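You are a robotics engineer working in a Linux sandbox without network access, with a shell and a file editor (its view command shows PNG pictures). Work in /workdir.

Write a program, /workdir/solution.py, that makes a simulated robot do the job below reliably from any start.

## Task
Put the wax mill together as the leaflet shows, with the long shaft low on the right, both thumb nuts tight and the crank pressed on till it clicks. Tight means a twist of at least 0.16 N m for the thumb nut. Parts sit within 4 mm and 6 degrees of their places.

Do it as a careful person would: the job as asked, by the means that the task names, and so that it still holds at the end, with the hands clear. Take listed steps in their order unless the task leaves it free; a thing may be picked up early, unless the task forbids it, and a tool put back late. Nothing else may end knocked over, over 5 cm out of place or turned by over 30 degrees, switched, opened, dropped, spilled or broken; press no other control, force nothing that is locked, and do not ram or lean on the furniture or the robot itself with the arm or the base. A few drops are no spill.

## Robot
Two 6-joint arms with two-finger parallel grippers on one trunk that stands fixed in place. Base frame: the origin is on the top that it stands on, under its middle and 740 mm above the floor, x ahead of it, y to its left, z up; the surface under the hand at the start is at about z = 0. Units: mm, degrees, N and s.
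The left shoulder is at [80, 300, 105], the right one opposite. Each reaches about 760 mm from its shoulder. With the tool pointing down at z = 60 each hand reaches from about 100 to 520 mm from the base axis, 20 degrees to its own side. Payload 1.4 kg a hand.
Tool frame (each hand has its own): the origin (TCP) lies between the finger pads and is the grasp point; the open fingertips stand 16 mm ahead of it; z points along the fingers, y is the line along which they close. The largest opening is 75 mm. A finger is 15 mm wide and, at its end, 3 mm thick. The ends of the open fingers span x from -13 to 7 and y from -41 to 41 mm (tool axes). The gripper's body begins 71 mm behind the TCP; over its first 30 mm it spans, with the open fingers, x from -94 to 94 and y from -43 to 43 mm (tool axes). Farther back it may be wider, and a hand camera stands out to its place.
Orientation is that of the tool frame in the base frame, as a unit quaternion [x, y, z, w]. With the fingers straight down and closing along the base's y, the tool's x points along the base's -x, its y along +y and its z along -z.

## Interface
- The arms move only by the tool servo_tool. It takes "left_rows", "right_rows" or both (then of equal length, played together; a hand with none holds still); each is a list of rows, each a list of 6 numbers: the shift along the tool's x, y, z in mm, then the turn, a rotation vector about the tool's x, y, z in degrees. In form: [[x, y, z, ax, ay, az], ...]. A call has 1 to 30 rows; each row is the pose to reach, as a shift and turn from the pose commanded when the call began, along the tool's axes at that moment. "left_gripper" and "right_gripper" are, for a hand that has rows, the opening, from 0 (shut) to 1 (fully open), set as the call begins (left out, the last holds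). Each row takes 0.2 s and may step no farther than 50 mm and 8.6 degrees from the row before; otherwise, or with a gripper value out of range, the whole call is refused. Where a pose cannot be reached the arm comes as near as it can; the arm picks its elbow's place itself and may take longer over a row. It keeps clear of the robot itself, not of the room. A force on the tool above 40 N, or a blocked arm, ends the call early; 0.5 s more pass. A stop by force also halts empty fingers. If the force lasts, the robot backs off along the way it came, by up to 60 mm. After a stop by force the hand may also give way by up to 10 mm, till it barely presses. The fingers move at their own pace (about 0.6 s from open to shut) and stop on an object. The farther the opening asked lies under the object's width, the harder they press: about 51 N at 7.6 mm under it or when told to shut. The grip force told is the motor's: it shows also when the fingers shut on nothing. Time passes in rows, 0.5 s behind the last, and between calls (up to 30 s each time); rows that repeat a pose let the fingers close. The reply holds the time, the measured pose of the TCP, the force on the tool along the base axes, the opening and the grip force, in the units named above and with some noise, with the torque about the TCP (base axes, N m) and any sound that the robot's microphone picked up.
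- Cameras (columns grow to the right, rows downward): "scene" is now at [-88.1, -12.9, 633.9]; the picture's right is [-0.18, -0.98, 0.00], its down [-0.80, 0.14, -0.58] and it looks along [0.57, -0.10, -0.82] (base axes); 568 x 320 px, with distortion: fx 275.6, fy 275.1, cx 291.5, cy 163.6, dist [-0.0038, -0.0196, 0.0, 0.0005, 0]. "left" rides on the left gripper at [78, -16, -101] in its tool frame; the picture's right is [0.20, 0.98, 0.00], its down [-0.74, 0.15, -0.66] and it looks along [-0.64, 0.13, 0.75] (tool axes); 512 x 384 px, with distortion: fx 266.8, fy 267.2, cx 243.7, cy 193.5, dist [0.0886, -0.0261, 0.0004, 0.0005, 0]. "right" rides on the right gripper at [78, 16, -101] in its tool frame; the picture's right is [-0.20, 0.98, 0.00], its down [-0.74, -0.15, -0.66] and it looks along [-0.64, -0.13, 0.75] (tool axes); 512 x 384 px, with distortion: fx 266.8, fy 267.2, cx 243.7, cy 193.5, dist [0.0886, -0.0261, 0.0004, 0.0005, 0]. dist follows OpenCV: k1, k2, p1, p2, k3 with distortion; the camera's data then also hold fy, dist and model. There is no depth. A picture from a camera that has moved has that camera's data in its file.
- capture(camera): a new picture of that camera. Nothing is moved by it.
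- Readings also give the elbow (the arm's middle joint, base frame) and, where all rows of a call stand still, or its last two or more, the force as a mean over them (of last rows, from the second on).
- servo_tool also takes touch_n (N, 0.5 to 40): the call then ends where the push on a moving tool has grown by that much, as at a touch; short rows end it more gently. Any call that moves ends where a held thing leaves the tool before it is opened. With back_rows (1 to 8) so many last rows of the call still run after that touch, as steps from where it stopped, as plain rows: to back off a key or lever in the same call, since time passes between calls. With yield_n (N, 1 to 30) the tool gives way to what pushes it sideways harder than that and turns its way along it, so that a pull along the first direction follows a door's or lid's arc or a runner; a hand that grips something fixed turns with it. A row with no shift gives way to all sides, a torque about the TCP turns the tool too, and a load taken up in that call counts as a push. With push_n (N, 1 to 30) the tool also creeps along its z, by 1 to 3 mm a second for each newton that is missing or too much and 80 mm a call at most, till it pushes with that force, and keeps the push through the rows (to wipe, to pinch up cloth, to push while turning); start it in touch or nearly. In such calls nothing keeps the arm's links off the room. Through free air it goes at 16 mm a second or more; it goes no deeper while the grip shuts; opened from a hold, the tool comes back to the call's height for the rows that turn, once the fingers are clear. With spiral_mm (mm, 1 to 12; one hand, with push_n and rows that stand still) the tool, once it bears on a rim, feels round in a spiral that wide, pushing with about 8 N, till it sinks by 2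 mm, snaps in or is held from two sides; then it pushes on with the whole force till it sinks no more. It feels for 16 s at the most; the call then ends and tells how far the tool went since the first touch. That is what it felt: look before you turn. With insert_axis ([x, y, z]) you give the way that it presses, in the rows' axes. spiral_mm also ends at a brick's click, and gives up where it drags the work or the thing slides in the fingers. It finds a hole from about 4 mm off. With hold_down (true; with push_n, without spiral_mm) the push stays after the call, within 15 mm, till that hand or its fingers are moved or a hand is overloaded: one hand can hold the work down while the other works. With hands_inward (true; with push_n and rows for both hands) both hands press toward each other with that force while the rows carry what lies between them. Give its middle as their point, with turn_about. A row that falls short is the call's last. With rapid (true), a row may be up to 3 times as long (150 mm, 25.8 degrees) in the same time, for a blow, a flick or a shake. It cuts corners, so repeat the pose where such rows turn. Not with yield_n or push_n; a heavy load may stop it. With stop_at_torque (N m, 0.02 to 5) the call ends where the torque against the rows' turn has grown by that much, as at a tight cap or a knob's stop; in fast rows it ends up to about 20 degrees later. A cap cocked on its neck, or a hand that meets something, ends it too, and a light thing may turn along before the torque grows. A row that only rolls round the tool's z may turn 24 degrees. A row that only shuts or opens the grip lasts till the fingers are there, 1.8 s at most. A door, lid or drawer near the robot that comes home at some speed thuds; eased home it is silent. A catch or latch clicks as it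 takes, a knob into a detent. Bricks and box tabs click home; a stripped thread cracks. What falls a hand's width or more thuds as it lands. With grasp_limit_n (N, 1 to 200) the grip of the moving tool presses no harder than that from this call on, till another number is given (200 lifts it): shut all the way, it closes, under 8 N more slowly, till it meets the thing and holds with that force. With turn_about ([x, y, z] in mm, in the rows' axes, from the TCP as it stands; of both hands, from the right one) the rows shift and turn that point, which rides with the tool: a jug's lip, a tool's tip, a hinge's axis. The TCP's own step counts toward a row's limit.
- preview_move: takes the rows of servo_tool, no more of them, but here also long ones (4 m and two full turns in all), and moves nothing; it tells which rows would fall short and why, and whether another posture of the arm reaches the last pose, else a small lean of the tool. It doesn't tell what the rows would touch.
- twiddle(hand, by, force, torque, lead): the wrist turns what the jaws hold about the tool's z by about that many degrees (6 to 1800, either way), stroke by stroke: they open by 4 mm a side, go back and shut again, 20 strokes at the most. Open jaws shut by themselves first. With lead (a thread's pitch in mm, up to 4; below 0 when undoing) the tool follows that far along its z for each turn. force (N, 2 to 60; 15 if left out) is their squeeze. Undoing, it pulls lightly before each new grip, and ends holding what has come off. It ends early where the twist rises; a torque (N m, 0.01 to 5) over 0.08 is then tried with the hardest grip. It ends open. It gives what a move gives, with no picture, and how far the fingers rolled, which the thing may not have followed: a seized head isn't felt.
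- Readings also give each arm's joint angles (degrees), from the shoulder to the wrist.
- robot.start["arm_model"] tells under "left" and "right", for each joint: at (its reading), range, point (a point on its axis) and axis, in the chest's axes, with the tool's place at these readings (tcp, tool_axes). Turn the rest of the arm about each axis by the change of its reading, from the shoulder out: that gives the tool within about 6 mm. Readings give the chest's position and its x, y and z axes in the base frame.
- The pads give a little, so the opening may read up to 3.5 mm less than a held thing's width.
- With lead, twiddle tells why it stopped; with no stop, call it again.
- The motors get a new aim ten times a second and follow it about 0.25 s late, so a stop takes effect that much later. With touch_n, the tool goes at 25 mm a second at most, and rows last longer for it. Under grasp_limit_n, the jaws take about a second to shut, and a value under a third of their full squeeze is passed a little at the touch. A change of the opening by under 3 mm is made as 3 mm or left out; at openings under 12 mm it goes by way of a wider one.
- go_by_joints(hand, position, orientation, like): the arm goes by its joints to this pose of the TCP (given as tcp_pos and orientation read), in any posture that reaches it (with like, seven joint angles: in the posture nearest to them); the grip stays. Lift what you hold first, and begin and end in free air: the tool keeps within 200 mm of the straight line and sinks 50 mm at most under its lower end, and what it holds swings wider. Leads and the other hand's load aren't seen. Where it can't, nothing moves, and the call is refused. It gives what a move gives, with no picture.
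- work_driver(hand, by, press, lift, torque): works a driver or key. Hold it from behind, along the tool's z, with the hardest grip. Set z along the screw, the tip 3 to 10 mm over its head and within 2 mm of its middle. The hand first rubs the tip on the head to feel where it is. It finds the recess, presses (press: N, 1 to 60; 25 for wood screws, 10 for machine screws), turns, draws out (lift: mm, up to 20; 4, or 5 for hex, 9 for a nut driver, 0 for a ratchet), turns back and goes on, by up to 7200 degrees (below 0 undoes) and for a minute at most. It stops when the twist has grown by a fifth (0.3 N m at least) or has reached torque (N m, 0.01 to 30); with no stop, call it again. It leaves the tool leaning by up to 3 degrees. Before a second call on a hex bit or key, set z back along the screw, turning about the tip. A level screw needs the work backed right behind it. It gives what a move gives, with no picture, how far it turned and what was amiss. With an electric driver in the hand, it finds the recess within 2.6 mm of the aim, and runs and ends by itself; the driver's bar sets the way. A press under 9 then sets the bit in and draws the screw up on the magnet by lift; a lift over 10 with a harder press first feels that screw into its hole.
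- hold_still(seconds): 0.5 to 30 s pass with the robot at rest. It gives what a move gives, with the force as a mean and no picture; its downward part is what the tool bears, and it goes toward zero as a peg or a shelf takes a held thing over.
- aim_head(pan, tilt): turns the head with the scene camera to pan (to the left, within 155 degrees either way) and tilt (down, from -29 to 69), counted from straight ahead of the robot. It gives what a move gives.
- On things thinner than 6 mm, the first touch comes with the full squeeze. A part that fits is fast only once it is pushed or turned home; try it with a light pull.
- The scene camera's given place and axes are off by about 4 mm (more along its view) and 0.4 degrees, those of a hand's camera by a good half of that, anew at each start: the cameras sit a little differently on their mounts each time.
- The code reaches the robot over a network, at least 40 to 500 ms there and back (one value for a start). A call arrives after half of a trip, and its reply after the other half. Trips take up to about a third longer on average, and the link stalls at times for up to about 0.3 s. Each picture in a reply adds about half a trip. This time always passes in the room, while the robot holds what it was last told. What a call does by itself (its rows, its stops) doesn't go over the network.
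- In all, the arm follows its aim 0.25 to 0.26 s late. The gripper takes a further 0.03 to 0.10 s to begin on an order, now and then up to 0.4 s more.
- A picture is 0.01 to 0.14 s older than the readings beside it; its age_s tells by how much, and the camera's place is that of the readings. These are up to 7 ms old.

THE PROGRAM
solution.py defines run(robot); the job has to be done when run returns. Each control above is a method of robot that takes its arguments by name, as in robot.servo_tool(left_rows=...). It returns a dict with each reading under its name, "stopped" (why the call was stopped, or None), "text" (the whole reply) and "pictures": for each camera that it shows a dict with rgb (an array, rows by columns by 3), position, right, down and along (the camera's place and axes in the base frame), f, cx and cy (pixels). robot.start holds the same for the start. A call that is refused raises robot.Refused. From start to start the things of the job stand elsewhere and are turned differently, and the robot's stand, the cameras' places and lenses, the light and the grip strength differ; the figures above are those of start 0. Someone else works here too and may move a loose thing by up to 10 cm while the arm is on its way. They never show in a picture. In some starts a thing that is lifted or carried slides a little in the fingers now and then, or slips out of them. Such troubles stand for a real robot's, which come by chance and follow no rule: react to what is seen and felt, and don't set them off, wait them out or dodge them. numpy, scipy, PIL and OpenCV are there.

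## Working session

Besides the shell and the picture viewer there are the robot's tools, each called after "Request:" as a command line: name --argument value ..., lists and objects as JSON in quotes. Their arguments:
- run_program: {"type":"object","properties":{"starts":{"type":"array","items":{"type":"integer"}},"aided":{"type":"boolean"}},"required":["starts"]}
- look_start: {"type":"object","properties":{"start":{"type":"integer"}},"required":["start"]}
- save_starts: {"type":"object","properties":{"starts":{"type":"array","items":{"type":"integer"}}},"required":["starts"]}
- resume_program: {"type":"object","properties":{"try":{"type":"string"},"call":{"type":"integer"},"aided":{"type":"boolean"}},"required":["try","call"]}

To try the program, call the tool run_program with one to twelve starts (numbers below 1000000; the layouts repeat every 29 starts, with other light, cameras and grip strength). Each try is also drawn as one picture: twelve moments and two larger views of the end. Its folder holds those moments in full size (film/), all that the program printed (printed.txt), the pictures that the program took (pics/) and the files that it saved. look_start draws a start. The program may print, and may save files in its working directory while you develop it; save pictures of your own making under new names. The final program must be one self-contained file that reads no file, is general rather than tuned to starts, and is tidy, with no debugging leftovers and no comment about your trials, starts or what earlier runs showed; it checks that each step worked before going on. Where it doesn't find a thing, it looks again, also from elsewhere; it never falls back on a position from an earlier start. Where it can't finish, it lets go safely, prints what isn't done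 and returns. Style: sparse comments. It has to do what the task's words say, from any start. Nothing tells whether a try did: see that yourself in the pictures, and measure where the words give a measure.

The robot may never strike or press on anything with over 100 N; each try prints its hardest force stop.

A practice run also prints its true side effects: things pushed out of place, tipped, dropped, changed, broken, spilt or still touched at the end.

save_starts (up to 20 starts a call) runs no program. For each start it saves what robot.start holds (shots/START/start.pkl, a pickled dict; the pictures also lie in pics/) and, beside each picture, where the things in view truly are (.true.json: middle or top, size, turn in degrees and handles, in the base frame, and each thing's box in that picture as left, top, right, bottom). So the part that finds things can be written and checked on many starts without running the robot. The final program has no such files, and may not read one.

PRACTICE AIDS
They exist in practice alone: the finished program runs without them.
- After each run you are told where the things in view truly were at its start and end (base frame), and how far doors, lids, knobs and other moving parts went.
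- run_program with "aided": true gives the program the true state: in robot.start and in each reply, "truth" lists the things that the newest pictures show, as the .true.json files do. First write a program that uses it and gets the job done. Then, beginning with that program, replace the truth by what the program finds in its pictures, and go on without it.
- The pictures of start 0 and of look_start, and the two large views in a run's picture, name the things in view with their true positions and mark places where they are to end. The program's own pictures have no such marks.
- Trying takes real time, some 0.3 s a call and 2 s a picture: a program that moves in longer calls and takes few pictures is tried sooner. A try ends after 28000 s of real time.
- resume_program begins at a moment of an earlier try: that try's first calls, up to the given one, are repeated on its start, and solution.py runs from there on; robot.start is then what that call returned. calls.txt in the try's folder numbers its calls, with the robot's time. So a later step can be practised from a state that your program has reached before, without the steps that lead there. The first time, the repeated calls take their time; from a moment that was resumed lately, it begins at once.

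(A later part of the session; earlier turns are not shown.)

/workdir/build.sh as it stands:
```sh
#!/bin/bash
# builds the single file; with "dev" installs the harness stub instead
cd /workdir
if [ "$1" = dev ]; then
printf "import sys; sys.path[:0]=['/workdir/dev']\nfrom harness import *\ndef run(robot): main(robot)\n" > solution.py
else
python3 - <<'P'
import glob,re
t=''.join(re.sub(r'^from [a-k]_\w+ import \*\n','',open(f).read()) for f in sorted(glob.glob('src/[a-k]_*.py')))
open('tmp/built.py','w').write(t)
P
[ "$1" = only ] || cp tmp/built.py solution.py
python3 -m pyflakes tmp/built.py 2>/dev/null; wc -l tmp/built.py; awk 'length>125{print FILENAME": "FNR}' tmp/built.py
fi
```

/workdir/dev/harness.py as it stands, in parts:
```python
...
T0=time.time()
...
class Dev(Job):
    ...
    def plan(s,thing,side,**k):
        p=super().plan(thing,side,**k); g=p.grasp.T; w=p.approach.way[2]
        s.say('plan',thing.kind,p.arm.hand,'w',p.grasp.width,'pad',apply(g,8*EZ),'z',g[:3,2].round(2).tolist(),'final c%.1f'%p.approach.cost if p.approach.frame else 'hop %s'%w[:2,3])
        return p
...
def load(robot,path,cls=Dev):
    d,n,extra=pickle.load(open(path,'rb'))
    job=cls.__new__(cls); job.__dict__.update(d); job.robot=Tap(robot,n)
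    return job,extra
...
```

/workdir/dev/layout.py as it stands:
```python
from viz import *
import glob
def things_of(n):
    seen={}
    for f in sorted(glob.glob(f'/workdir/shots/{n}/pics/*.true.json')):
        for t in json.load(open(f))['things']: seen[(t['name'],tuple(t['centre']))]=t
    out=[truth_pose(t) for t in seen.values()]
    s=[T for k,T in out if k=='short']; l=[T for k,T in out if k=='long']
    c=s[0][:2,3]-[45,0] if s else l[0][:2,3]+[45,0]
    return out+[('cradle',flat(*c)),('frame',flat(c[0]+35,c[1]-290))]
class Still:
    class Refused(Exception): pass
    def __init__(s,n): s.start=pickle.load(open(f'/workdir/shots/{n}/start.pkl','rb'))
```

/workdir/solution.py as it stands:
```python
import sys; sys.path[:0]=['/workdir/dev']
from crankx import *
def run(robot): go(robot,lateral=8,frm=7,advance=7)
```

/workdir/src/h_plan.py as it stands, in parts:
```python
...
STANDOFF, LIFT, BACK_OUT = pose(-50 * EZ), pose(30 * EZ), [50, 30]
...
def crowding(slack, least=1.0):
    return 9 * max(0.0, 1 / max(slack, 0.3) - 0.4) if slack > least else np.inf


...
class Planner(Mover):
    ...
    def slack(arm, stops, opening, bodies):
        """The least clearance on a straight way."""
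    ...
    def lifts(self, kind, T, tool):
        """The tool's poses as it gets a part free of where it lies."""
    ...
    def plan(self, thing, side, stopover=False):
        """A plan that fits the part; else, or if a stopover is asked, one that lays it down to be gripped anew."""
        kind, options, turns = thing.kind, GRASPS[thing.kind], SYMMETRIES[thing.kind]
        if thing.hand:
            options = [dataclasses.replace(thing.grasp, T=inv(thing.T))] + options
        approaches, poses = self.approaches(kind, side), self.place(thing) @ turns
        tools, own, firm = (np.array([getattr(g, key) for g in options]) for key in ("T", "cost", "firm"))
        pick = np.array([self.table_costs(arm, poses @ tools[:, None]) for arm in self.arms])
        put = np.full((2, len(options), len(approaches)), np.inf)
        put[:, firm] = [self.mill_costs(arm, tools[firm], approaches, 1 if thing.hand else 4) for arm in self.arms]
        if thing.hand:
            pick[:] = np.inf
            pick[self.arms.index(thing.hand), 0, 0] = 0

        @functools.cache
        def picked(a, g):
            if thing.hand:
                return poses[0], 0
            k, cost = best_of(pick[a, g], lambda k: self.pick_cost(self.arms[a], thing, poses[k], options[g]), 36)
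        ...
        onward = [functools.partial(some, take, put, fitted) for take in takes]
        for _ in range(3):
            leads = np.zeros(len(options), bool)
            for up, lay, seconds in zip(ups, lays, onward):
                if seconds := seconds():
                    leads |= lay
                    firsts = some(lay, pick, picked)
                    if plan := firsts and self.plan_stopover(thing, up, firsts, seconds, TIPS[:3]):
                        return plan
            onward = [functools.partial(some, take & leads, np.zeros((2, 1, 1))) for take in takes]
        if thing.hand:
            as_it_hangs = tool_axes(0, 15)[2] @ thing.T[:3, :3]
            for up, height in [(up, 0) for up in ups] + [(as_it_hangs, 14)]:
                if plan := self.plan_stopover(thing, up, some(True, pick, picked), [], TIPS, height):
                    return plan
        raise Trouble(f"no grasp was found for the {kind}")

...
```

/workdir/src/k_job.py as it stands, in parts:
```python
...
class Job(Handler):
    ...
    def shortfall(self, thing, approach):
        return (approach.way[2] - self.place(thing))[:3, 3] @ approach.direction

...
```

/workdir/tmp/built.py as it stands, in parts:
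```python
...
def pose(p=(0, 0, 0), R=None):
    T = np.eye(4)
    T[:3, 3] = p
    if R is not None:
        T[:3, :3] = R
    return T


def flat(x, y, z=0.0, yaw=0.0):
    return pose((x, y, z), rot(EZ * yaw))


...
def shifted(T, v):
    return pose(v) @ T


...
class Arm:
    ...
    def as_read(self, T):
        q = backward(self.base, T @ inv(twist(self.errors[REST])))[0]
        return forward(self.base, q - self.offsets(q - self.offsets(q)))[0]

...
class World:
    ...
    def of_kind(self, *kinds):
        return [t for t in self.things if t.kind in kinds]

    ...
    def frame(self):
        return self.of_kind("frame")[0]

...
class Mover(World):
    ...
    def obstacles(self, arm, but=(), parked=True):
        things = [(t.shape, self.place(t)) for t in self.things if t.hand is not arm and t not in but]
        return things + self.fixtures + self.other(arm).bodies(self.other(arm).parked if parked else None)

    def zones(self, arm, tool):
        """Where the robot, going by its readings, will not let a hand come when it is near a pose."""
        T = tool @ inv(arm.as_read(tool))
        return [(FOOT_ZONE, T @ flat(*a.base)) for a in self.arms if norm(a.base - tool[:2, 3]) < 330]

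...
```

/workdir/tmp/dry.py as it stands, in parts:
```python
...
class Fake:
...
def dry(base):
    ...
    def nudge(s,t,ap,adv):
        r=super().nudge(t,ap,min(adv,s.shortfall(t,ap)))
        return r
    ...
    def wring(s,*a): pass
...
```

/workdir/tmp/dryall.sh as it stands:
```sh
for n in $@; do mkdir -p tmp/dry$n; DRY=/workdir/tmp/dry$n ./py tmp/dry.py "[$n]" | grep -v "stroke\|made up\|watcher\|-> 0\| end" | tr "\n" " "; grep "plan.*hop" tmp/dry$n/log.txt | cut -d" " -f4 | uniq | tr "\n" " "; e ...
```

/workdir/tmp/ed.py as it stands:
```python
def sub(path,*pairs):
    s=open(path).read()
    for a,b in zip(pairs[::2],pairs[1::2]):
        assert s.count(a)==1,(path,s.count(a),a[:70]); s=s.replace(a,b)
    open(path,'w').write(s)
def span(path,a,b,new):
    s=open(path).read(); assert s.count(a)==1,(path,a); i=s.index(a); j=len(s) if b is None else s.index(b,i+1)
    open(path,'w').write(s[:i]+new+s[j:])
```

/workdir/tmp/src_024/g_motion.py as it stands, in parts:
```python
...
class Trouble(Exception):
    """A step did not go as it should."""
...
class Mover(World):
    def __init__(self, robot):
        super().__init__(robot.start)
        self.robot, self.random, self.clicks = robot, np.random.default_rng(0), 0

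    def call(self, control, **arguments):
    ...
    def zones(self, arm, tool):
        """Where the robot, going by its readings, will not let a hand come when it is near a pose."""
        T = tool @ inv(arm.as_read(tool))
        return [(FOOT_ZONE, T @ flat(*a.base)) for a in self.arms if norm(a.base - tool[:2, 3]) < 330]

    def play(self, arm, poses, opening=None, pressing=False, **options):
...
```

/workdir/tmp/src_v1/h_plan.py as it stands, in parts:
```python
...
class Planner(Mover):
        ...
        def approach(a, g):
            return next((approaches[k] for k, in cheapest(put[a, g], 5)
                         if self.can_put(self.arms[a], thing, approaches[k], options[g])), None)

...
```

```bash
cd /workdir && cat src/i_find.py | sed -n 1,205p
```

```text
from h_plan import *


# ---------------------------------------------------------------- finding things

# For each kind: its colours, the first of them telling most, and the turns on the table worth trying.
LOOKS = dict(frame=(("green",), range(-30, 31, 15)), rack=(("wood", "steel"), range(-30, 31, 15)),
             trough=(("copper",), range(0, 180, 15)), bridge=(("red",), range(0, 180, 15)),
             board=(("brown",), range(0, 180, 12)), block=(("brass",), range(0, 180, 15)),
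             crank=(("iron", "wood"), range(0, 360, 15)), nut=(("iron",), [0]),
             long=(("steel",), range(0, 360, 15)), short=(("steel",), range(0, 180, 15)))
# Iron is told from shadow by its darkness alone, so several levels of that are tried.
IRON_LEVELS = (-0.2, 0.2, 0.6, 1.1)
TABLE_LOW, TABLE_HIGH = np.array([[-130, -640], [740, 580]])
# The leaflet's print: across, up and how dark it is there.
PRINT = np.array([(y, z, 1.0) for y in (148, 50, -50, -148) for z in (108, 183)]
                 + [(160, 33, 1), (30, 42, 2), (-85, 40, 2), (-130, 40, 2), (170, 250, 1), (100, 250, 1)]
                 + [(y, z, 0) for y in (196, 99, 0, -99, -196) for z in (110, 190)]
                 + [(y, z, 0) for y in (160, 80, -20) for z in (75, 155)]
                 + [(y, 40, 0) for y in (198, 90, -35)] + [(y, 250, 0) for y in (20, -60, -140)])


SIGHTS = np.array([pose(R=tool_axes(yaw, pitch)) for yaw in range(-180, 180, 15) for pitch in range(5, 81, 15)])


def cut(image, x, y, w, h):
    return cv2.warpAffine(image, np.float32([[1, 0, -x], [0, 1, -y]]), (w, h), flags=cv2.INTER_NEAREST)


class Finder(Planner):
    def __init__(self, robot):
        super().__init__(robot)
        self.trial, self.attempt = Thing("nut", np.eye(4)), None
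        cells = np.stack(np.meshgrid(*map(np.arange, TABLE_LOW + 30, TABLE_HIGH - 20, (20, 20)), [10.0]), -1).reshape(-1, 3)
        reach = np.min([norm(cells[:, :2] - arm.base, axis=1) for arm in self.arms], 0)
        self.cells = cells[(reach > 70) & (reach < 640) & (norm(cells, axis=1) > 80)]
        self.unseen, self.hints, self.refuted = np.ones(len(self.cells), bool), [], []

    def clear(self, view, but=None):
        """The pixels that show nothing known."""
        return cv2.dilate(view.mask(self.in_view(view, but)), np.ones((5, 5))) == 0

    def sightings(self, view, kind, tumbled, but):
        """For each patch of a kind's colour, poses on the table whose silhouettes cover it, with how well they do."""
        colours, found = LOOKS[kind][0], []
        X = self.table_points(view, np.stack(np.meshgrid(*(np.arange(2, n, 4) for n in view.size)), -1).reshape(-1, 2))
        table = np.uint8(((X[:, :2] > TABLE_LOW) & (X[:, :2] < TABLE_HIGH)).all(1)).reshape(view.size[1] // 4, -1)
        clear = self.clear(view, but) & (cv2.resize(table, view.size, interpolation=cv2.INTER_NEAREST) > 0)
        for lighter in IRON_LEVELS if colours[0] == "iron" else [0]:
            likes = [np.float32(likeness(view.tint + np.float32(EZ * lighter * (colour == "iron")), colour) * clear)
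                     for colour in colours]
            patches = cv2.morphologyEx(np.uint8(likes[0] > 0.5), cv2.MORPH_OPEN, np.ones((2, 2)))
            joined = cv2.dilate(patches, np.ones((11, 11) if kind == "rack" else (3, 3)))
            _, labels, stats, _ = cv2.connectedComponentsWithStats(joined)
            found += [self.covers(view, kind, tumbled, (labels == k) & (patches > 0), likes, clear)
                      for k in np.argsort(-stats[1:, 4])[:14] + 1]
        found = sorted(filter(None, found), key=lambda tried: -tried[0][0])
        at = [apply(tried[0][1], middle(kind)) for tried in found]
        return [tried for k, tried in enumerate(found) if all(norm(at[k] - better) > 20 for better in at[:k])]

    def covers(self, view, kind, tumbled, patch, likes, clear):
        """Slides a kind's silhouette, at each of its turns, onto a patch."""
        shape, (colours, yaws), C = SHAPES[kind], LOOKS[kind], inv(view.eye.camera(view.pose))
        level, tried = min((shape.high - shape.low)[2] / 2, 50), []
        X = self.table_points(view, cv2.findNonZero(np.uint8(patch))[::3], level)
        at = np.average(X, 0, np.minimum(apply(C, X)[:, 2], 1000) ** 3)
        area = np.count_nonzero(view.mask([(shape, C @ flat(*at[:2]) @ lying(kind))], colours[:1]))
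        if not 0.15 * area < patch.sum() < 3 * area:
            return []
        turns = [(EZ, yaw) for yaw in yaws]
        if tumbled:
            turns += [(up, yaw) for up in SIDES.get(kind, ())[1:] for yaw in range(0, 360, 20)]
        worth = [2 * like - clear for like in likes]
        for up, yaw in turns:
            T = flat(*at[:2], 0, yaw) @ lying(kind, up)
            for slide in (0.5, 0.1):
                M = view.mask([(shape, C @ T)], colours)
                x, y, w, h = cv2.boundingRect(M)
                if not w:
                    break
                r = int(slide * max(w, h)) + 2
                score = sum(cv2.matchTemplate(cut(image, x - r, y - r, w + 2 * r, h + 2 * r),
                                              np.float32(M[y:y + h, x:x + w] == j + 1), cv2.TM_CCORR)
                            for j, image in enumerate(worth))
                uv = view.project(apply(C, [*apply(T, middle(kind))[:2], level]))
                ends = self.table_points(view, [uv, uv + cv2.minMaxLoc(score)[3] - r], level)
                T = shifted(T, ends[1] - ends[0])
            M = view.mask([(shape, C @ T)], colours)
            hit = np.array([like[M == j + 1].sum() for j, like in enumerate(likes)])
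            whole = np.array([(0.3 + 0.7 * clear[M == j + 1]).sum() for j in range(len(likes))]) + 1
            cover = min(hit.sum() / (whole.sum() + (patch & (M == 0)).sum()), 1.6 * (hit / whole).min())
            tried.append((cover * (0.4 + 0.6 * view.inside(view.project(apply(C @ T, skin(shape, 12)))).mean()), T))
        return sorted(tried, key=lambda t: -t[0])

    def spot(self, view, kind, tumbled, but=None):
        """Where a picture shows things of a kind that are not yet known: cover, share of edges met, pose."""
        found, others, by_head = [], self.in_view(view, but), view.eye is self.head
        for tried in self.sightings(view, kind, tumbled, but)[:4]:
            fits, count = [], 8 if kind == "block" and not by_head else 3
            for up in SIDES.get(kind, [EZ]):
                for cover, T in [t for t in tried if t[1][2, :3] @ up > 0.9][:count]:
                    if cover > max(0.3, 0.8 * tried[0][0]):
                        self.trial.kind, self.trial.shape, self.trial.T = kind, SHAPES[kind], T
                        self.assume(self.trial, planar(T, 3, 6))
                        m = self.match(view, self.trial, others)
                        unlikely = (T[2, 2] < 0.9) * (0.1 if by_head else 0.02)
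                        fits.append((m["share"] - unlikely, m["length"], on_table(kind, T @ twist(m["d"]))))
            if fits:
                share, _, T = max(fits, key=lambda fit: (fit[0] - 0.3) * fit[1])
                found.append((tried[0][0], share, T))
        return sorted(found, key=lambda f: -f[0] * f[1])

    def spot_leaflet(self, view):
        places = np.array([flat(x, y, 0, yaw) for x in range(450, 740, 8) for y in range(-560, 500, 10)
                           for yaw in range(-15, 16, 5)])
        places = inv(view.pose) @ places
        X = np.c_[PRINT[:, 1] * 138 / 265 - 96, PRINT[:, :2]]
        uv = view.project(X @ places[:, :3, :3].swapaxes(1, 2) + places[:, None, :3, 3])
        shown = view.inside(uv) & (view.sample(np.float32(self.clear(view)), uv) > 0.9)
        dark = -view.sample(cv2.GaussianBlur(view.tint[..., 2], (0, 0), 1.5), uv)
        a, b = (shown * (v - (v * shown).sum(1, keepdims=True) / (shown.sum(1, keepdims=True) + 1e-9))
                for v in (dark, PRINT[:, 2]))
        score = (a * b).sum(1) / (norm(a, axis=1) * norm(b, axis=1) + 1) * np.sqrt(shown.mean(1))
        if score.max() > 0.62:
            T = view.pose @ places[score.argmax()]
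            self.lay(Thing("leaflet", T), T, 0, 0)

    def sunk(self, shape, T, things, depth):
        """The share of a shape's surface that lies so deep in any of some things."""
        X = apply(T, skin(shape, 12))
        return np.any([X[:, 2] < -5] + [t.shape.distance(apply(inv(self.place(t)), X)) < -depth for t in things], 0).mean()

    def add(self, kind, T, view):
        """Takes a thing as found, unless something else is there or a closer look has ruled it out."""
        thing, at = Thing(kind, T), apply(T, middle(kind))
        thing.tumbled = kind in self.fallen
        taken = [apply(self.place(t), middle(kind)) for t in self.of_kind(kind)]
        taken += [p for k, p in self.refuted if k == kind and view.eye is self.head]
        others = [t for t in self.things if not thing.tumbled or LOOKS[kind][0][0] in t.shape.material]
        if any(norm(p - at) < 26 for p in taken) or self.sunk(thing.shape, T, others, 0) > 0.3:
            return
        self.lay(thing, T, 6, 8)
        self.track([view], thing, [np.zeros((6, 6))])
        if kind == "rack":
            thing.kind, thing.shape = "cradle", SHAPES["cradle"]
            for roller, seat in IN_CRADLE.items():
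                self.lay(Thing(roller, seat), thing.T @ seat, 5, 2)

    def scan(self, view):
        """Takes in the missing things that a picture shows, and notes what else may be one."""
        if view.eye is self.head and not self.of_kind("leaflet"):
            self.spot_leaflet(view)
        for kind in self.missing():
            if kind in self.missing() and (kind not in IN_CRADLE or self.of_kind("cradle")):
                sought = "rack" if kind == "cradle" else kind
                for cover, share, T in self.spot(view, sought, kind in self.fallen):
                    sight = view.pose[:3, 3] - T[:3, 3]
                    if cover * share < 0.33 or sight[2] < 0.35 * norm(sight):
                        self.hints.append((cover * share, sought, T))
                    elif kind in self.missing():
                        self.add(sought, T, view)
        X = apply(inv(view.eye.camera(view.pose)), self.cells)
        uv, open_table = view.project(X), cv2.erode(np.float32(self.clear(view)), np.ones((7, 7)))
        self.unseen &= ~((X[:, 2] > 0) & view.inside(uv, 15) & (view.sample(open_table, uv[None])[0] > 0.9))

    def scan_by_head(self, pan, tilt):
        self.call("aim_head", pan=pan, tilt=tilt)
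        self.scan(self.look(self.head))

    def vantage(self, arms, X, dislike, distances=(200, 260, 320), but=(), busy=()):
        """The arm and pose from which a hand's camera best sees some points, or None.

        dislike rates the directions of view; busy are postures of the other arm, the first of which hides the view."""
        along, tools, costs = SIGHTS[:, :3, 2], [], []
        other = self.other(arms[0])
        hiding = [(t.shape, t.T) for t in self.things if t not in but and not t.hand] + self.fixtures
        hiding += other.bodies(busy[0]) if len(busy) else []
        seen = np.mean([View.cast([(shape, pose(-x) @ T) for shape, T in hiding], -along)[0] > 300 for x in X], 0)
        outlook = np.where(seen > 0.2, dislike(along) + 10 * (1 - seen), np.inf)[:, None, None]
        cameras = (pose(np.mean(X, 0)) @ SIGHTS[:, None, None] @ spins(2, np.arange(0, 360, 20))[:, None]
                   @ np.array([pose((0, -0.12 * d, -d)) for d in distances]))
        for arm in arms:
            T = cameras @ inv(arm.mount)
            q, room = backward(arm.base, T)
            cost = norm((q - arm.joints()) * JOINT_WORTH, axis=-1) / 300 + 20 / np.maximum(room, 1)
            cost += outlook + np.array(distances) / 100 + shunning(arm, T)
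            at = T[..., :3, 3]
            inside = ((at[..., :2] > TABLE_LOW + 60) & (at[..., :2] < TABLE_HIGH - 60)).all(-1) & (at[..., 2] > 95)
            tools.append(T.reshape(-1, 4, 4))
            costs.append(np.where((room > 6) & inside, cost, np.inf).ravel())
        for a, k in cheapest(np.array(costs), 500):
            arm, T = arms[a], tools[a][k]
            q, eye = backward(arm.base, T)[0][None], (T @ arm.mount)[:3, 3]
            points, own = hand_points(arm, 75, False), [(shape, pose(-eye) @ B) for shape, B in arm.bodies(q[0])[3:]]
            if (all(clearance(arm, q, points, other.bodies(posture), 45)[0] > 35 for posture in busy)
                    and clearance(arm, q, points, self.obstacles(arm, parked=not len(busy)), 30)[0] > 22
                    and View.cast(own, (np.mean(X, 0) - eye)[None])[0][0] > 1):
                return arm, T

    def look_from(self, place):
        """Takes a camera to a place that vantage gave."""
        if not place:
            raise Trouble("no place to look from")
        self.attempt = place
        self.go(*place, 75)
```

```bash
cd /workdir && cat > tmp/t1.py <<'E'
import os; os.environ['DRY']='1'
from harness import *
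d,n,extra=pickle.load(open('/workdir/runs/024_start47/ck_6.pkl','rb'))
W=Job.__new__(Job); W.__dict__.update(d)
for t in W.things: print(t.kind,t.T[:3,3],t.fitted,end='; ')
print([a.base for a in W.arms],W.frame.T[:3,3])
nut=max(W.of_kind('nut'),key=lambda t:t.T[1,3]); T0=nut.T.copy()
for dy in (-12,-6,0,6,12):
    row=''
    for dx in (-12,-6,0,6,12):
        nut.T=shifted(T0,np.array([dx,dy,0.]))
        try: p=W.plan(nut,1); row+=' %s%s'%(p.arm.hand[0],'D' if p.approach.frame else 'h')
        except Trouble: row+=' --'
    print(dy,row,flush=True)
E
./py tmp/t1.py; cat tmp/mc.py
```

```text
leaflet [ 618. -230.   -0.] False; frame [344.7  51.7   0. ] False; trough [344.3  52.4  11.8] True; bridge [345.1  52.3 171.7] True; board [131.3  29.4  -0. ] False; cradle [308.8 341.4   0. ] False; long [344.2  52.   92.3] True; short [344.9  51.7 133.9] True; crank [ 276.1 -196.9   13. ] False; block [344.9 122.7 141.1] True; block [346.3 -19.4 141.7] True; nut [  81.4 -178.1   -0. ] False; nut [ 390.8 -425.6   -0. ] False; [array([ 59.9, 300. ]), array([  59.9, -300. ])] [344.7  51.7   0. ]
-12  -- -- -- -- --
-6  -- -- -- -- rh
0  -- -- -- rh rh
6  rh rh lh lh lh
12  lh lh lD lD lD
from harness import *
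import sys
kind=sys.argv[1]; step=[k for k,_ in STEPS].index(kind); N=int(sys.argv[2]); box_=eval(sys.argv[3])
rng=np.random.default_rng(1); fails=0; out=[]
runs=sorted(glob.glob('runs/023_*'))
for i in range(N):
    r=runs[i%len(runs)]
    d,n,ex=pickle.load(open(f'{r}/ck_{step}.pkl','rb')); W=Job.__new__(Job); W.__dict__.update(d)
    t=[t for t in W.of_kind(kind) if not t.fitted]
    if not t: continue
    t=t[0]
    for a in W.arms: a.shunned=[]
    while True:
        x,y,a=rng.uniform(box_[0],box_[1]),rng.uniform(box_[2],box_[3]),rng.uniform(-180,180)
        if kind=='crank': a=a/4.5
        T=flat(x,y,0,a)@lying(kind)
        X=apply(T,skin(t.shape,10))
        if min([o.shape.distance(apply(inv(o.T),X)).min() for o in W.things if o is not t]+[s.distance(apply(inv(P),X)).min() for s,P in W.fixtures])>18: break
    t.T=T; t0=time.time()
    try: p=W.plan(t,1); res='D' if p.approach.frame else 'h'; res+='s'*bool(getattr(p.grasp,'square',None))
    except Trouble: res='FAIL'; fails+=1
    out.append((round(x),round(y),round(a)%180,res,round(time.time()-t0)))
print(kind,'fails',fails,'of',len(out)); print(*['%d,%d,%d:%s(%d)'%o for o in sorted(out) if o[3] not in sys.argv[4:]],sep='  ')
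```

```bash
cd /workdir && cat > tmp/t1.py <<'E'
import os; os.environ['DRY']='1'
from harness import *
import h_plan
d,n,extra=pickle.load(open('/workdir/runs/024_start47/ck_6.pkl','rb'))
W=Job.__new__(Job); W.__dict__.update(d)
nut=max(W.of_kind('nut'),key=lambda t:t.T[1,3]); T0=nut.T.copy()
print([ (W.zones(a,T0)[0][1][:3,3] if W.zones(a,T0) else None) for a in W.arms], [T[:3,3] for s,T in W.fixtures])
def table():
    for dy in (-12,-6,0):
        row=''
        for dx in (-12,-6,0,6):
            nut.T=shifted(T0,np.array([dx,dy,0.]))
            try: p=W.plan(nut,1); row+=' %s%s'%(p.arm.hand[0],'D' if p.approach.frame else 'h')
            except Trouble: row+=' --'
        print(dy,row,flush=True)
z=Job.zones
Job.zones=lambda s,a,t:[]
print('no zones'); table()
Job.zones=z
cr=h_plan.crowding
def pick_cost(self, arm, thing, T, grasp, needed=0.3):
    tool, least = T @ grasp.T, 3.0
    bodies = self.obstacles(arm, [thing]) + self.zones(arm, tool)
    for stops, opening, others, bonus in (([tool], grasp.opening, [(thing.shape, T)], 0.4),
                                          ([tool @ STANDOFF, tool @ pose(-14 * EZ)], grasp.opening, [], -1),
                                          ([tool, *self.lifts(thing.kind, T, tool)], grasp.width, [], 0.4)):
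        if least > needed:
            least = min(least, bonus + self.slack(arm, stops, opening, bodies + others))
    return crowding(least,needed)
Job.pick_cost=pick_cost
print('needed 0.3'); table()
E
./py tmp/t1.py; grep -h "add nut\|plan nut" runs/023_start18/log.txt | head -8
```

```text
[array([  70.2, -349.8,  -39. ]), array([  58.7, -297.6,   -2. ])] [array([ 59.9, 300. ,   0. ]), array([  59.9, -300. ,    0. ]), array([0., 0., 0.])]
no zones
-12  lD lD lD lD
-6  lD lD lD lD
0  lD lD lD lD
needed 0.3
-12  -- -- -- --
-6  -- -- -- --
0  -- -- rh rhgrep: runs/023_start18/log.txt: No such file or directory
```

```bash
cd /workdir && cat > tmp/e.py <<'E'
from ed import *
sub('src/g_motion.py','''        self.robot, self.random, self.clicks = robot, np.random.default_rng(0), 0
''','''        self.robot, self.random, self.clicks, self.leeway = robot, np.random.default_rng(0), 0, 0
''','''        T = tool @ inv(arm.as_read(tool))
        return [(FOOT_ZONE, T @ flat(*a.base)) for a in self.arms if norm(a.base - tool[:2, 3]) < 330]
''','''        T, at = tool @ inv(arm.as_read(tool)), tool[:2, 3]
        return [(FOOT_ZONE, T @ flat(*a.base + self.leeway * (a.base - at) / norm(a.base - at)))
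                for a in self.arms if norm(a.base - at) < 330]
''')
sub('src/h_plan.py','''        """A plan that fits the part; else, or if a stopover is asked, one that lays it down to be gripped anew."""
''','''        """A plan that fits the part; else, or if a stopover is asked, one that lays it down to be gripped anew.

        For a part that lies close to an arm's foot it is left to the robot how near it lets the hand come."""
        for self.leeway in (0, 3, 7, 12):
            if plan := self.seek_plan(thing, side, stopover):
                return plan
        raise Trouble(f"no grasp was found for the {thing.kind}")

    def seek_plan(self, thing, side, stopover):
''','''                    return plan
        raise Trouble(f"no grasp was found for the {kind}")
''','''                    return plan
''')
E
./py tmp/e.py; cat > tmp/t1.py <<'E'
import os; os.environ['DRY']='1'
from harness import *
d,n,extra=pickle.load(open('/workdir/runs/024_start47/ck_6.pkl','rb'))
W=Job.__new__(Job); W.__dict__.update(d)
nut=max(W.of_kind('nut'),key=lambda t:t.T[1,3]); T0=nut.T.copy()
for dy in (-12,-6,0):
    row=''
    for dx in (-12,0,6):
        nut.T=shifted(T0,np.array([dx,dy,0.])); t0=time.time()
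        try: p=W.plan(nut,1); row+=' %s%s%d(%ds)'%(p.arm.hand[0],'D' if p.approach.frame else 'h',W.leeway,time.time()-t0)
        except Trouble: row+=' --'
    print(dy,row,flush=True)
E
./py tmp/t1.py; grep -n "press_home\|way_to_hub\|slip_on\|HUB" tmp/dry.py
```

```text
-12  -- rh12(40s) rh12(39s)
-6  rh12(38s) rh7(29s) rh7(33s)
0  rh7(34s) rh3(20s) rh0(9s)
48:            if apply(inv(s.frame.T)@arm.true(),FINGERTIP)[1]>HUB_Y: s.clicks+=1
50:    def press_home(s,t): s.robot.robot.w=0; return super().press_home(t)
```

```bash
cd /workdir && sed -n 38,54p tmp/dry.py
```

```text
        return [True]*len(v)
    def confirm(s,*a): pass
    def caught(s,t): return True
    def close_on(s,arm,thing,turn,grasp): s.robot.robot.w=grasp.width; return super().close_on(arm,thing,turn,grasp)
    def nudge(s,t,ap,adv):
        r=super().nudge(t,ap,min(adv,s.shortfall(t,ap)))
        return r
    def press(s,arm,*a,**k):
        r=super().press(arm,*a,**k)
        if not arm.load and arm.opening==0 or s.robot.robot.w<0:
            if apply(inv(s.frame.T)@arm.true(),FINGERTIP)[1]>HUB_Y: s.clicks+=1
        return r
    def press_home(s,t): s.robot.robot.w=0; return super().press_home(t)
    def wring(s,*a): pass
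    def start_nut(s,t,ap): super().start_nut(t,ap); t.T=shifted(t.T,-3*EZ)
    def search(s,kind):
        if not s.things:
```

```bash
cd /workdir && cat > tmp/e.py <<'E'
from ed import *
span('tmp/dry.py','    def nudge(s,t,ap,adv):','    def wring(','''    def nudge(s,t,ap,adv,*a):
        r=super().nudge(t,ap,min(adv,s.shortfall(t,ap)),*a)
        if t.kind=='crank' and s.shortfall(t,ap)<1: s.clicks+=1
        return r
''')
E
./py tmp/e.py; bash tmp/dryall.sh 0 1 7 18 2>&1 | cut -c1-200; ./build.sh; python3 -c "
import ast;ast.parse(open('solution.py').read())"; grep -n "open(\|import " solution.py
```

```text
start 0 21 s 
start 1 44 s trough nut crank 
start 7 36 s block crank 
start 18 40 s block nut 
2288 tmp/built.py
2:import contextlib
3:import dataclasses
4:import functools
5:import itertools
7:import cv2
8:import numpy as np
9:from scipy import ndimage
10:from scipy.spatial import ConvexHull
11:from scipy.spatial.transform import Rotation
```

Request:
run_program --starts '[20,21,22,23,24,25,26,27,28,993,995,1004]'

```text
start 20: the program ran to its end; ended at 1132 s after 636 calls; force stops 0; side effects: none; picture: runs/028_start20/film.png
truly, at the start (base frame, mm): copper trough middle [520.0, 337.0, 23.0], turned -49.0 degrees; long shaft roller middle [268.0, 325.0, 30.0], turned 90.0 degrees; short shaft roller middle [358.0, 340.0, 30.0], turned -90.0 degrees; bearing block middle [506.0, 58.0, 15.0], turned -51.0 degrees; bearing block middle [462.0, -164.0, 15.0], turned -148.0 degrees; bridge plate middle [402.0, -360.0, 14.0], turned -10.0 degrees; feed board middle [166.0, 66.0, 6.0], turned -106.0 degrees; thumb nut middle [96.0, -162.0, 9.0], turned -79.0 degrees; mill crank middle [356.0, -150.0, 13.0], turned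 34.0 degrees; leaflet middle [623.0, -278.0, 133.0], turned -88.0 degrees
truly, at the end (base frame, mm): long shaft roller middle [348.0, 35.0, 90.0], turned -180.0 degrees; short shaft roller middle [348.0, 50.0, 134.0], turned 0.0 degrees; bearing block middle [348.0, -21.0, 157.0], turned -90.0 degrees; bridge plate middle [348.0, 50.0, 186.0], turned 90.0 degrees; feed board middle [281.0, 50.0, 108.0], turned -90.0 degrees; thumb nut middle [372.0, 121.0, 189.0], turned -19.0 degrees; thumb nut middle [324.0, -21.0, 189.0], turned 35.0 degrees; mill crank middle [347.0, -81.0, 61.0], turned 180.0 degrees; leaflet middle [623.0, -278.0, 133.0], turned -88.0 degrees
The mill is assembled.

start 21: the program ran to its end; ended at 112 s after 22 calls; force stops 0; side effects: none; picture: runs/028_start21/film.png
truly, at the start (base frame, mm): copper trough middle [414.0, 88.0, 23.0], turned 37.0 degrees; long shaft roller middle [101.0, 66.0, 30.0], turned 135.0 degrees; short shaft roller middle [154.0, 140.0, 30.0], turned -45.0 degrees; bearing block middle [110.0, -50.0, 15.0], turned -31.0 degrees; bearing block middle [435.0, -455.0, 15.0], turned 136.0 degrees; bridge plate middle [705.0, -346.0, 14.0], turned 79.0 degrees; feed board middle [449.0, -215.0, 6.0], turned 64.0 degrees; thumb nut middle [301.0, -398.0, 9.0], turned -37.0 degrees; thumb nut middle [522.0, -396.0, 9.0], turned 149.0 degrees; mill crank middle [570.0, -277.0, 13.0], turned 41.0 degrees; leaflet middle [733.0, -36.0, 133.0], turned -48.0 degrees
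truly, at the end (base frame, mm): copper trough middle [414.0, 88.0, 23.0], turned 37.0 degrees; long shaft roller middle [101.0, 66.0, 30.0], turned 135.0 degrees; short shaft roller middle [154.0, 140.0, 30.0], turned -45.0 degrees; bearing block middle [110.0, -50.0, 15.0], turned -31.0 degrees; bearing block middle [435.0, -455.0, 15.0], turned 136.0 degrees; bridge plate middle [705.0, -346.0, 14.0], turned 79.0 degrees; feed board middle [449.0, -215.0, 6.0], turned 64.0 degrees; thumb nut middle [301.0, -398.0, 9.0], turned -37.0 degrees; thumb nut middle [522.0, -396.0, 9.0], turned 149.0 degrees; mill crank middle [570.0, -277.0, 13.0], turned 41.0 degrees
Trying again: no grasp was found for the trough.
Trying again: no grasp was found for the trough.
Trying again: no grasp was found for the trough.
Trying again: no grasp was found for the trough.
Trying again: no grasp was found for the trough.
Trying again: no grasp was found for the trough.
Trying again: no grasp was found for the trough.
Trying again: no grasp was found for the trough.
Trying again: no grasp was found for the trough.
Trying again: no grasp was found for the trough.
Not done: trough, long, short, block, block, bridge, nut, nut, board, crank

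start 22: the program ran to its end; ended at 1305 s after 645 calls; force stops 0; side effects: none; picture: runs/028_start22/film.png
truly, at the start (base frame, mm): copper trough middle [557.0, 94.0, 23.0], turned 174.0 degrees; long shaft roller middle [218.0, 175.0, 30.0], turned 90.0 degrees; short shaft roller middle [308.0, 190.0, 30.0], turned -90.0 degrees; bearing block middle [267.0, -523.0, 15.0], turned -96.0 degrees; bearing block middle [226.0, -323.0, 15.0], turned 113.0 degrees; bridge plate middle [393.0, -383.0, 14.0], turned -88.0 degrees; feed board middle [493.0, -119.0, 6.0], turned -161.0 degrees; thumb nut middle [45.0, -475.0, 9.0], turned -70.0 degrees; mill crank middle [244.0, -417.0, 13.0], turned -11.0 degrees; leaflet middle [589.0, -405.0, 133.0], turned -88.0 degrees
truly, at the end (base frame, mm): copper trough middle [297.0, -99.0, 35.0], turned 90.0 degrees; long shaft roller middle [298.0, -115.0, 90.0], turned -180.0 degrees; short shaft roller middle [298.0, -101.0, 134.0], turned 0.0 degrees; bridge plate middle [298.0, -100.0, 186.0], turned -90.0 degrees; feed board middle [231.0, -100.0, 108.0], turned -90.0 degrees; thumb nut middle [322.0, -29.0, 189.0], turned 110.0 degrees; thumb nut middle [274.0, -171.0, 189.0], turned 50.0 degrees; mill crank middle [298.0, -231.0, 61.0], turned 1.0 degrees; leaflet middle [589.0, -405.0, 133.0], turned -88.0 degrees
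Trying again: no free way for the right arm.
The mill is assembled.

start 23: the program ran to its end; ended at 1325 s after 736 calls; force stops 0; side effects: none; picture: runs/028_start23/film.png
truly, at the start (base frame, mm): copper trough middle [436.0, 417.0, 23.0], turned 4.0 degrees; long shaft roller middle [218.0, 375.0, 30.0], turned 90.0 degrees; short shaft roller middle [308.0, 390.0, 30.0], turned -90.0 degrees; bearing block middle [193.0, 103.0, 15.0], turned 146.0 degrees; bearing block middle [322.0, -283.0, 15.0], turned 161.0 degrees; bridge plate middle [175.0, -76.0, 14.0], turned -156.0 degrees; feed board middle [493.0, 175.0, 6.0], turned 137.0 degrees; thumb nut middle [-5.0, -141.0, 9.0], turned -104.0 degrees; thumb nut middle [268.0, -352.0, 9.0], turned -153.0 degrees; mill crank middle [226.0, -216.0, 13.0], turned 3.0 degrees; leaflet middle [526.0, -265.0, 133.0], turned -107.0 degrees
truly, at the end (base frame, mm): copper trough middle [297.0, 99.0, 35.0], turned 90.0 degrees; long shaft roller middle [298.0, 85.0, 90.0], turned 180.0 degrees; short shaft roller middle [298.0, 100.0, 134.0], turned 0.0 degrees; bridge plate middle [299.0, 100.0, 186.0], turned -90.0 degrees; feed board middle [231.0, 100.0, 108.0], turned 90.0 degrees; thumb nut middle [322.0, 171.0, 189.0], turned -71.0 degrees; thumb nut middle [274.0, 29.0, 189.0], turned -152.0 degrees; mill crank middle [294.0, -31.0, 61.0], turned 180.0 degrees; leaflet middle [526.0, -265.0, 133.0], turned -107.0 degrees
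Trying again: the block is not where it was.
Trying again: the block was not found.
The mill is assembled.

start 24: the program ran to its end; ended at 1145 s after 630 calls; force stops 0; side effects: none; picture: runs/028_start24/film.png
truly, at the start (base frame, mm): copper trough middle [472.0, 187.0, 23.0], turned 27.0 degrees; long shaft roller middle [268.0, 225.0, 30.0], turned 90.0 degrees; short shaft roller middle [358.0, 240.0, 30.0], turned -90.0 degrees; bearing block middle [456.0, -147.0, 15.0], turned 67.0 degrees; bearing block middle [69.0, -146.0, 15.0], turned 21.0 degrees; bridge plate middle [456.0, -272.0, 14.0], turned 112.0 degrees; feed board middle [184.0, -77.0, 6.0], turned -82.0 degrees; mill crank middle [268.0, -330.0, 13.0], turned -7.0 degrees; leaflet middle [673.0, -211.0, 133.0], turned -91.0 degrees
truly, at the end (base frame, mm): long shaft roller middle [348.0, -65.0, 90.0], turned 180.0 degrees; short shaft roller middle [348.0, -51.0, 134.0], turned 0.0 degrees; bridge plate middle [349.0, -51.0, 186.0], turned 90.0 degrees; feed board middle [282.0, -50.0, 108.0], turned -90.0 degrees; thumb nut middle [324.0, -121.0, 189.0], turned -31.0 degrees; thumb nut middle [372.0, 21.0, 189.0], turned -101.0 degrees; mill crank middle [346.0, -182.0, 61.0], turned 180.0 degrees
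Trying again: the left arm was stopped: out of reach.
The mill is assembled.

start 25: the program ran to its end; ended at 1075 s after 600 calls; force stops 0; side effects: none; picture: runs/028_start25/film.png
truly, at the start (base frame, mm): copper trough middle [590.0, 247.0, 23.0], turned 67.0 degrees; long shaft roller middle [268.0, 275.0, 30.0], turned 90.0 degrees; short shaft roller middle [358.0, 290.0, 30.0], turned -90.0 degrees; bearing block middle [198.0, -513.0, 15.0], turned -26.0 degrees; bearing block middle [213.0, -189.0, 15.0], turned -40.0 degrees; bridge plate middle [106.0, -101.0, 14.0], turned -174.0 degrees; feed board middle [490.0, 36.0, 6.0], turned 72.0 degrees; thumb nut middle [400.0, -347.0, 9.0], turned -126.0 degrees; mill crank middle [440.0, -258.0, 13.0], turned 25.0 degrees; leaflet middle [646.0, -284.0, 133.0], turned -90.0 degrees
truly, at the end (base frame, mm): copper trough middle [347.0, 0.0, 35.0], turned 90.0 degrees; long shaft roller middle [348.0, -15.0, 90.0], turned 180.0 degrees; short shaft roller middle [348.0, -1.0, 134.0], turned 0.0 degrees; bearing block middle [348.0, -71.0, 157.0], turned 90.0 degrees; bridge plate middle [349.0, -1.0, 186.0], turned -90.0 degrees; feed board middle [281.0, 0.0, 108.0], turned 90.0 degrees; thumb nut middle [372.0, 71.0, 189.0], turned -84.0 degrees; thumb nut middle [324.0, -71.0, 189.0], turned -136.0 degrees; mill crank middle [345.0, -132.0, 61.0], turned 180.0 degrees; leaflet middle [646.0, -284.0, 133.0], turned -90.0 degrees
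The mill is assembled.

start 26: the program ran to its end; ended at 1153 s after 606 calls; force stops 0; side effects: none; picture: runs/028_start26/film.png
truly, at the start (base frame, mm): copper trough middle [495.0, 283.0, 23.0], turned -166.0 degrees; long shaft roller middle [268.0, 225.0, 30.0], turned 90.0 degrees; short shaft roller middle [358.0, 240.0, 30.0], turned -90.0 degrees; bearing block middle [341.0, -183.0, 15.0], turned 8.0 degrees; bearing block middle [142.0, -143.0, 15.0], turned -102.0 degrees; bridge plate middle [267.0, -496.0, 14.0], turned -97.0 degrees; feed board middle [541.0, 48.0, 6.0], turned -138.0 degrees; thumb nut middle [149.0, -309.0, 9.0], turned -169.0 degrees; mill crank middle [256.0, -265.0, 13.0], turned -23.0 degrees; leaflet middle [557.0, -291.0, 133.0], turned -81.0 degrees
truly, at the end (base frame, mm): long shaft roller middle [348.0, -65.0, 90.0], turned -180.0 degrees; short shaft roller middle [348.0, -50.0, 134.0], turned 0.0 degrees; bearing block middle [348.0, -121.0, 157.0], turned -90.0 degrees; bridge plate middle [348.0, -50.0, 186.0], turned 90.0 degrees; feed board middle [281.0, -50.0, 108.0], turned -90.0 degrees; thumb nut middle [372.0, 21.0, 189.0], turned -40.0 degrees; thumb nut middle [324.0, -121.0, 189.0], turned -4.0 degrees; mill crank middle [346.0, -181.0, 61.0], turned -180.0 degrees; leaflet middle [557.0, -291.0, 133.0], turned -81.0 degrees
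The mill is assembled.

start 27: the program ran to its end; ended at 1214 s after 686 calls; force stops 0; side effects: none; picture: runs/028_start27/film.png
truly, at the start (base frame, mm): copper trough middle [498.0, 195.0, 23.0], turned 70.0 degrees; long shaft roller middle [168.0, 225.0, 30.0], turned 90.0 degrees; short shaft roller middle [258.0, 240.0, 30.0], turned -90.0 degrees; bearing block middle [322.0, -2.0, 15.0], turned 1.0 degrees; bearing block middle [76.0, -92.0, 15.0], turned 31.0 degrees; bridge plate middle [369.0, -417.0, 14.0], turned 110.0 degrees; feed board middle [343.0, -202.0, 6.0], turned -151.0 degrees; thumb nut middle [94.0, -433.0, 9.0], turned -115.0 degrees; thumb nut middle [4.0, -453.0, 9.0], turned -138.0 degrees; mill crank middle [170.0, -315.0, 13.0], turned 11.0 degrees; leaflet middle [568.0, -319.0, 133.0], turned -88.0 degrees
truly, at the end (base frame, mm): copper trough middle [247.0, -50.0, 35.0], turned -90.0 degrees; long shaft roller middle [248.0, -64.0, 90.0], turned 180.0 degrees; short shaft roller middle [248.0, -51.0, 134.0], turned 0.0 degrees; bearing block middle [248.0, -121.0, 157.0], turned -90.0 degrees; bridge plate middle [249.0, -50.0, 186.0], turned -90.0 degrees; feed board middle [180.0, -51.0, 108.0], turned -90.0 degrees; thumb nut middle [272.0, 21.0, 189.0], turned -34.0 degrees; thumb nut middle [224.0, -121.0, 189.0], turned 71.0 degrees; mill crank middle [248.0, -181.0, 61.0], turned 0.0 degrees; leaflet middle [568.0, -319.0, 133.0], turned -88.0 degrees
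Trying again: the bridge slipped out of the fingers.
The mill is assembled.

start 28: the program ran to its end; ended at 1119 s after 634 calls; force stops 0; side effects: none; picture: runs/028_start28/film.png
truly, at the start (base frame, mm): copper trough middle [514.0, 244.0, 23.0], turned 116.0 degrees; long shaft roller middle [218.0, 375.0, 30.0], turned 90.0 degrees; short shaft roller middle [308.0, 390.0, 30.0], turned -90.0 degrees; bearing block middle [159.0, 78.0, 15.0], turned 168.0 degrees; bearing block middle [306.0, -304.0, 15.0], turned -116.0 degrees; bridge plate middle [397.0, -250.0, 14.0], turned -98.0 degrees; feed board middle [521.0, 100.0, 6.0], turned 174.0 degrees; thumb nut middle [263.0, -218.0, 9.0], turned 116.0 degrees; thumb nut middle [159.0, -243.0, 9.0], turned -72.0 degrees; mill crank middle [178.0, -105.0, 13.0], turned 16.0 degrees; leaflet middle [586.0, -234.0, 133.0], turned -84.0 degrees
truly, at the end (base frame, mm): copper trough middle [297.0, 99.0, 35.0], turned -90.0 degrees; long shaft roller middle [298.0, 85.0, 90.0], turned 180.0 degrees; short shaft roller middle [298.0, 100.0, 134.0], turned 0.0 degrees; bearing block middle [298.0, 29.0, 157.0], turned -90.0 degrees; bridge plate middle [298.0, 100.0, 186.0], turned -90.0 degrees; feed board middle [230.0, 100.0, 108.0], turned 90.0 degrees; thumb nut middle [322.0, 171.0, 189.0], turned 125.0 degrees; thumb nut middle [274.0, 29.0, 189.0], turned -20.0 degrees; mill crank middle [298.0, -31.0, 61.0], turned 0.0 degrees; leaflet middle [586.0, -234.0, 133.0], turned -84.0 degrees
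The mill is assembled.

start 993: the program ran to its end; ended at 422 s after 191 calls; force stops 0; side effects: none; picture: runs/028_start993/film.png
truly, at the start (base frame, mm): copper trough middle [471.0, 348.0, 23.0], turned -3.0 degrees; long shaft roller middle [268.0, 325.0, 30.0], turned 90.0 degrees; short shaft roller middle [358.0, 340.0, 30.0], turned -90.0 degrees; bearing block middle [459.0, -8.0, 15.0], turned 73.0 degrees; bearing block middle [384.0, -283.0, 15.0], turned 91.0 degrees; bridge plate middle [490.0, -188.0, 14.0], turned -84.0 degrees; feed board middle [554.0, 130.0, 6.0], turned -21.0 degrees; thumb nut middle [299.0, -267.0, 9.0], turned -166.0 degrees; mill crank middle [259.0, -162.0, 13.0], turned 23.0 degrees; leaflet middle [658.0, -254.0, 133.0], turned -89.0 degrees
truly, at the end (base frame, mm): copper trough middle [348.0, 50.0, 35.0], turned -90.0 degrees; long shaft roller middle [348.0, 35.0, 90.0], turned -180.0 degrees; short shaft roller middle [348.0, 50.0, 134.0], turned -180.0 degrees; bearing block middle [505.0, -17.0, 13.0], turned 65.0 degrees; bearing block middle [384.0, -283.0, 15.0], turned 91.0 degrees; bridge plate middle [490.0, -188.0, 14.0], turned -84.0 degrees; thumb nut middle [299.0, -267.0, 9.0], turned -166.0 degrees; thumb nut middle [225.0, -430.0, 9.0], turned 145.0 degrees; mill crank middle [259.0, -162.0, 13.0], turned 23.0 degrees
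Trying again: the fingers did not close on the block.
Trying again: no grasp was found for the block.
Trying again: no grasp was found for the block.
Trying again: no grasp was found for the block.
Trying again: no grasp was found for the block.
Trying again: no grasp was found for the block.
Trying again: no grasp was found for the block.
Trying again: no grasp was found for the block.
Trying again: no grasp was found for the block.
Trying again: no grasp was found for the block.
Not done: block, block, bridge, nut, nut, board, crank

start 995: the program ran to its end; ended at 2068 s after 860 calls; force stops 0; side effects: none; picture: runs/028_start995/film.png
truly, at the start (base frame, mm): copper trough middle [510.0, 120.0, 23.0], turned -29.0 degrees; long shaft roller middle [268.0, 225.0, 30.0], turned 90.0 degrees; short shaft roller middle [358.0, 240.0, 30.0], turned -90.0 degrees; bearing block middle [134.0, -179.0, 15.0], turned 162.0 degrees; bearing block middle [416.0, -220.0, 15.0], turned 72.0 degrees; bridge plate middle [418.0, -538.0, 14.0], turned -141.0 degrees; feed board middle [536.0, -27.0, 6.0], turned -15.0 degrees; thumb nut middle [357.0, -408.0, 9.0], turned -84.0 degrees; thumb nut middle [156.0, -447.0, 9.0], turned 12.0 degrees; mill crank middle [366.0, -316.0, 13.0], turned -9.0 degrees; leaflet middle [666.0, -338.0, 133.0], turned -92.0 degrees
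truly, at the end (base frame, mm): copper trough middle [347.0, -50.0, 35.0], turned -90.0 degrees; long shaft roller middle [348.0, -64.0, 90.0], turned 180.0 degrees; short shaft roller middle [348.0, -49.0, 134.0], turned 180.0 degrees; feed board middle [280.0, -51.0, 108.0], turned 90.0 degrees; mill crank middle [181.0, -338.0, 42.0], turned -129.0 degrees
Trying again: the crank did not click.
Trying again: no grasp was found for the crank.
Trying again: no grasp was found for the crank.
Trying again: the crank was not found.
Trying again: the crank was not found.
Trying again: the crank was not found.
Trying again: the crank was not found.
Trying again: the crank was not found.
Trying again: the crank was not found.
Trying again: the crank was not found.
Not done: crank

start 1004: the program ran to its end; ended at 1467 s after 793 calls; force stops 1, the hardest at 44 N; side effects: none; picture: runs/028_start1004/film.png
truly, at the start (base frame, mm): copper trough middle [584.0, 216.0, 23.0], turned -150.0 degrees; long shaft roller middle [268.0, 325.0, 30.0], turned 90.0 degrees; short shaft roller middle [358.0, 340.0, 30.0], turned -90.0 degrees; bearing block middle [205.0, 141.0, 15.0], turned -97.0 degrees; bearing block middle [135.0, -463.0, 15.0], turned -117.0 degrees; bridge plate middle [441.0, -202.0, 14.0], turned -94.0 degrees; feed board middle [134.0, 29.0, 6.0], turned 98.0 degrees; thumb nut middle [84.0, -178.0, 9.0], turned -115.0 degrees; thumb nut middle [391.0, -426.0, 9.0], turned 123.0 degrees; mill crank middle [309.0, -233.0, 13.0], turned 3.0 degrees; leaflet middle [624.0, -239.0, 133.0], turned -98.0 degrees
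truly, at the end (base frame, mm): long shaft roller middle [348.0, 35.0, 90.0], turned -180.0 degrees; short shaft roller middle [348.0, 49.0, 134.0], turned 0.0 degrees; bearing block middle [348.0, -21.0, 157.0], turned -90.0 degrees; bridge plate middle [347.0, 51.0, 186.0], turned -90.0 degrees; feed board middle [281.0, 50.0, 108.0], turned 90.0 degrees; thumb nut middle [372.0, 121.0, 189.0], turned 76.0 degrees; thumb nut middle [324.0, -21.0, 189.0], turned -19.0 degrees; mill crank middle [346.0, -82.0, 61.0], turned -180.0 degrees; leaflet middle [624.0, -239.0, 133.0], turned -98.0 degrees
Trying again: the block slipped out of the fingers.
Trying again: the left arm was stopped: out of reach.
Trying again: the left arm was stopped: out of reach.
Trying again: the nut slipped out of the fingers.
Trying again: the nut slipped out of the fingers.
Trying again: the nut slipped out of the fingers.
Trying again: the board slipped out of the fingers.
The mill is assembled.
```

```bash
cd /workdir; cp -r src tmp/src_028; cp solution.py tmp/fallback_028.py; ls runs/028_start21 runs/028_start21/pics | head -40; tail -3 runs/028_start21/calls.txt
```

```text
runs/028_start21:
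calls.txt
film
film.png
pics
printed.txt
solution.py

runs/028_start21/pics:
000_left.json
000_left.png
000_right.json
000_right.png
000_scene.json
000_scene.png
005_scene.json
005_scene.png
008_left.json
008_left.png
011_left.json
011_left.png
014_left.json
014_left.png
018_right.json
018_right.png
021_right.json
021_right.png
023_right.json
023_right.png
027_scene.json
027_scene.png
030_scene.json
030_scene.png
20 80.5 s capture
21 111.7 s aim_head
22 112.0 s capture
```

Request:
look_start --start 21

```text
time_s: 0.0
left_tcp_pos: [398.1, 298.0, 132.3]
left_orientation: [-0.001, 1.0, -0.002, 0.001]
left_force: [-0.3, -1.0, 0.1]
left_wrist_torque: [0.0, 0.03, 0.01]
left_opening: 75.0
left_gripper_force: 0.1
left_joint angles: [0.2, 24.9, 0.0, 72.4, 82.6, 89.8, 0.3]
left_elbow: [191.0, 299.8, 344.2]
right_tcp_pos: [398.5, -298.3, 130.7]
right_orientation: [0.002, 1.0, 0.001, 0.002]
right_force: [0.2, 0.0, 0.3]
right_wrist_torque: [0.0, 0.0, -0.01]
right_opening: 75.0
right_gripper_force: 0.1
right_joint angles: [0.2, 24.8, 0.0, 72.9, 82.1, 89.9, 0.4]
right_elbow: [191.1, -300.1, 345.1]
chest position: [-0.1, -0.1, 105.2]
chest axes: [[1.0, 0.0, 0.0], [0.0, 1.0, 0.0], [0.0, 0.0, 1.0]]
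head pan, tilt: [-3.4, 62.4]
pictures: runs/029_start21/pics/000_scene.png, runs/029_start21/pics/000_right.png, runs/029_start21/pics/000_left.png
```

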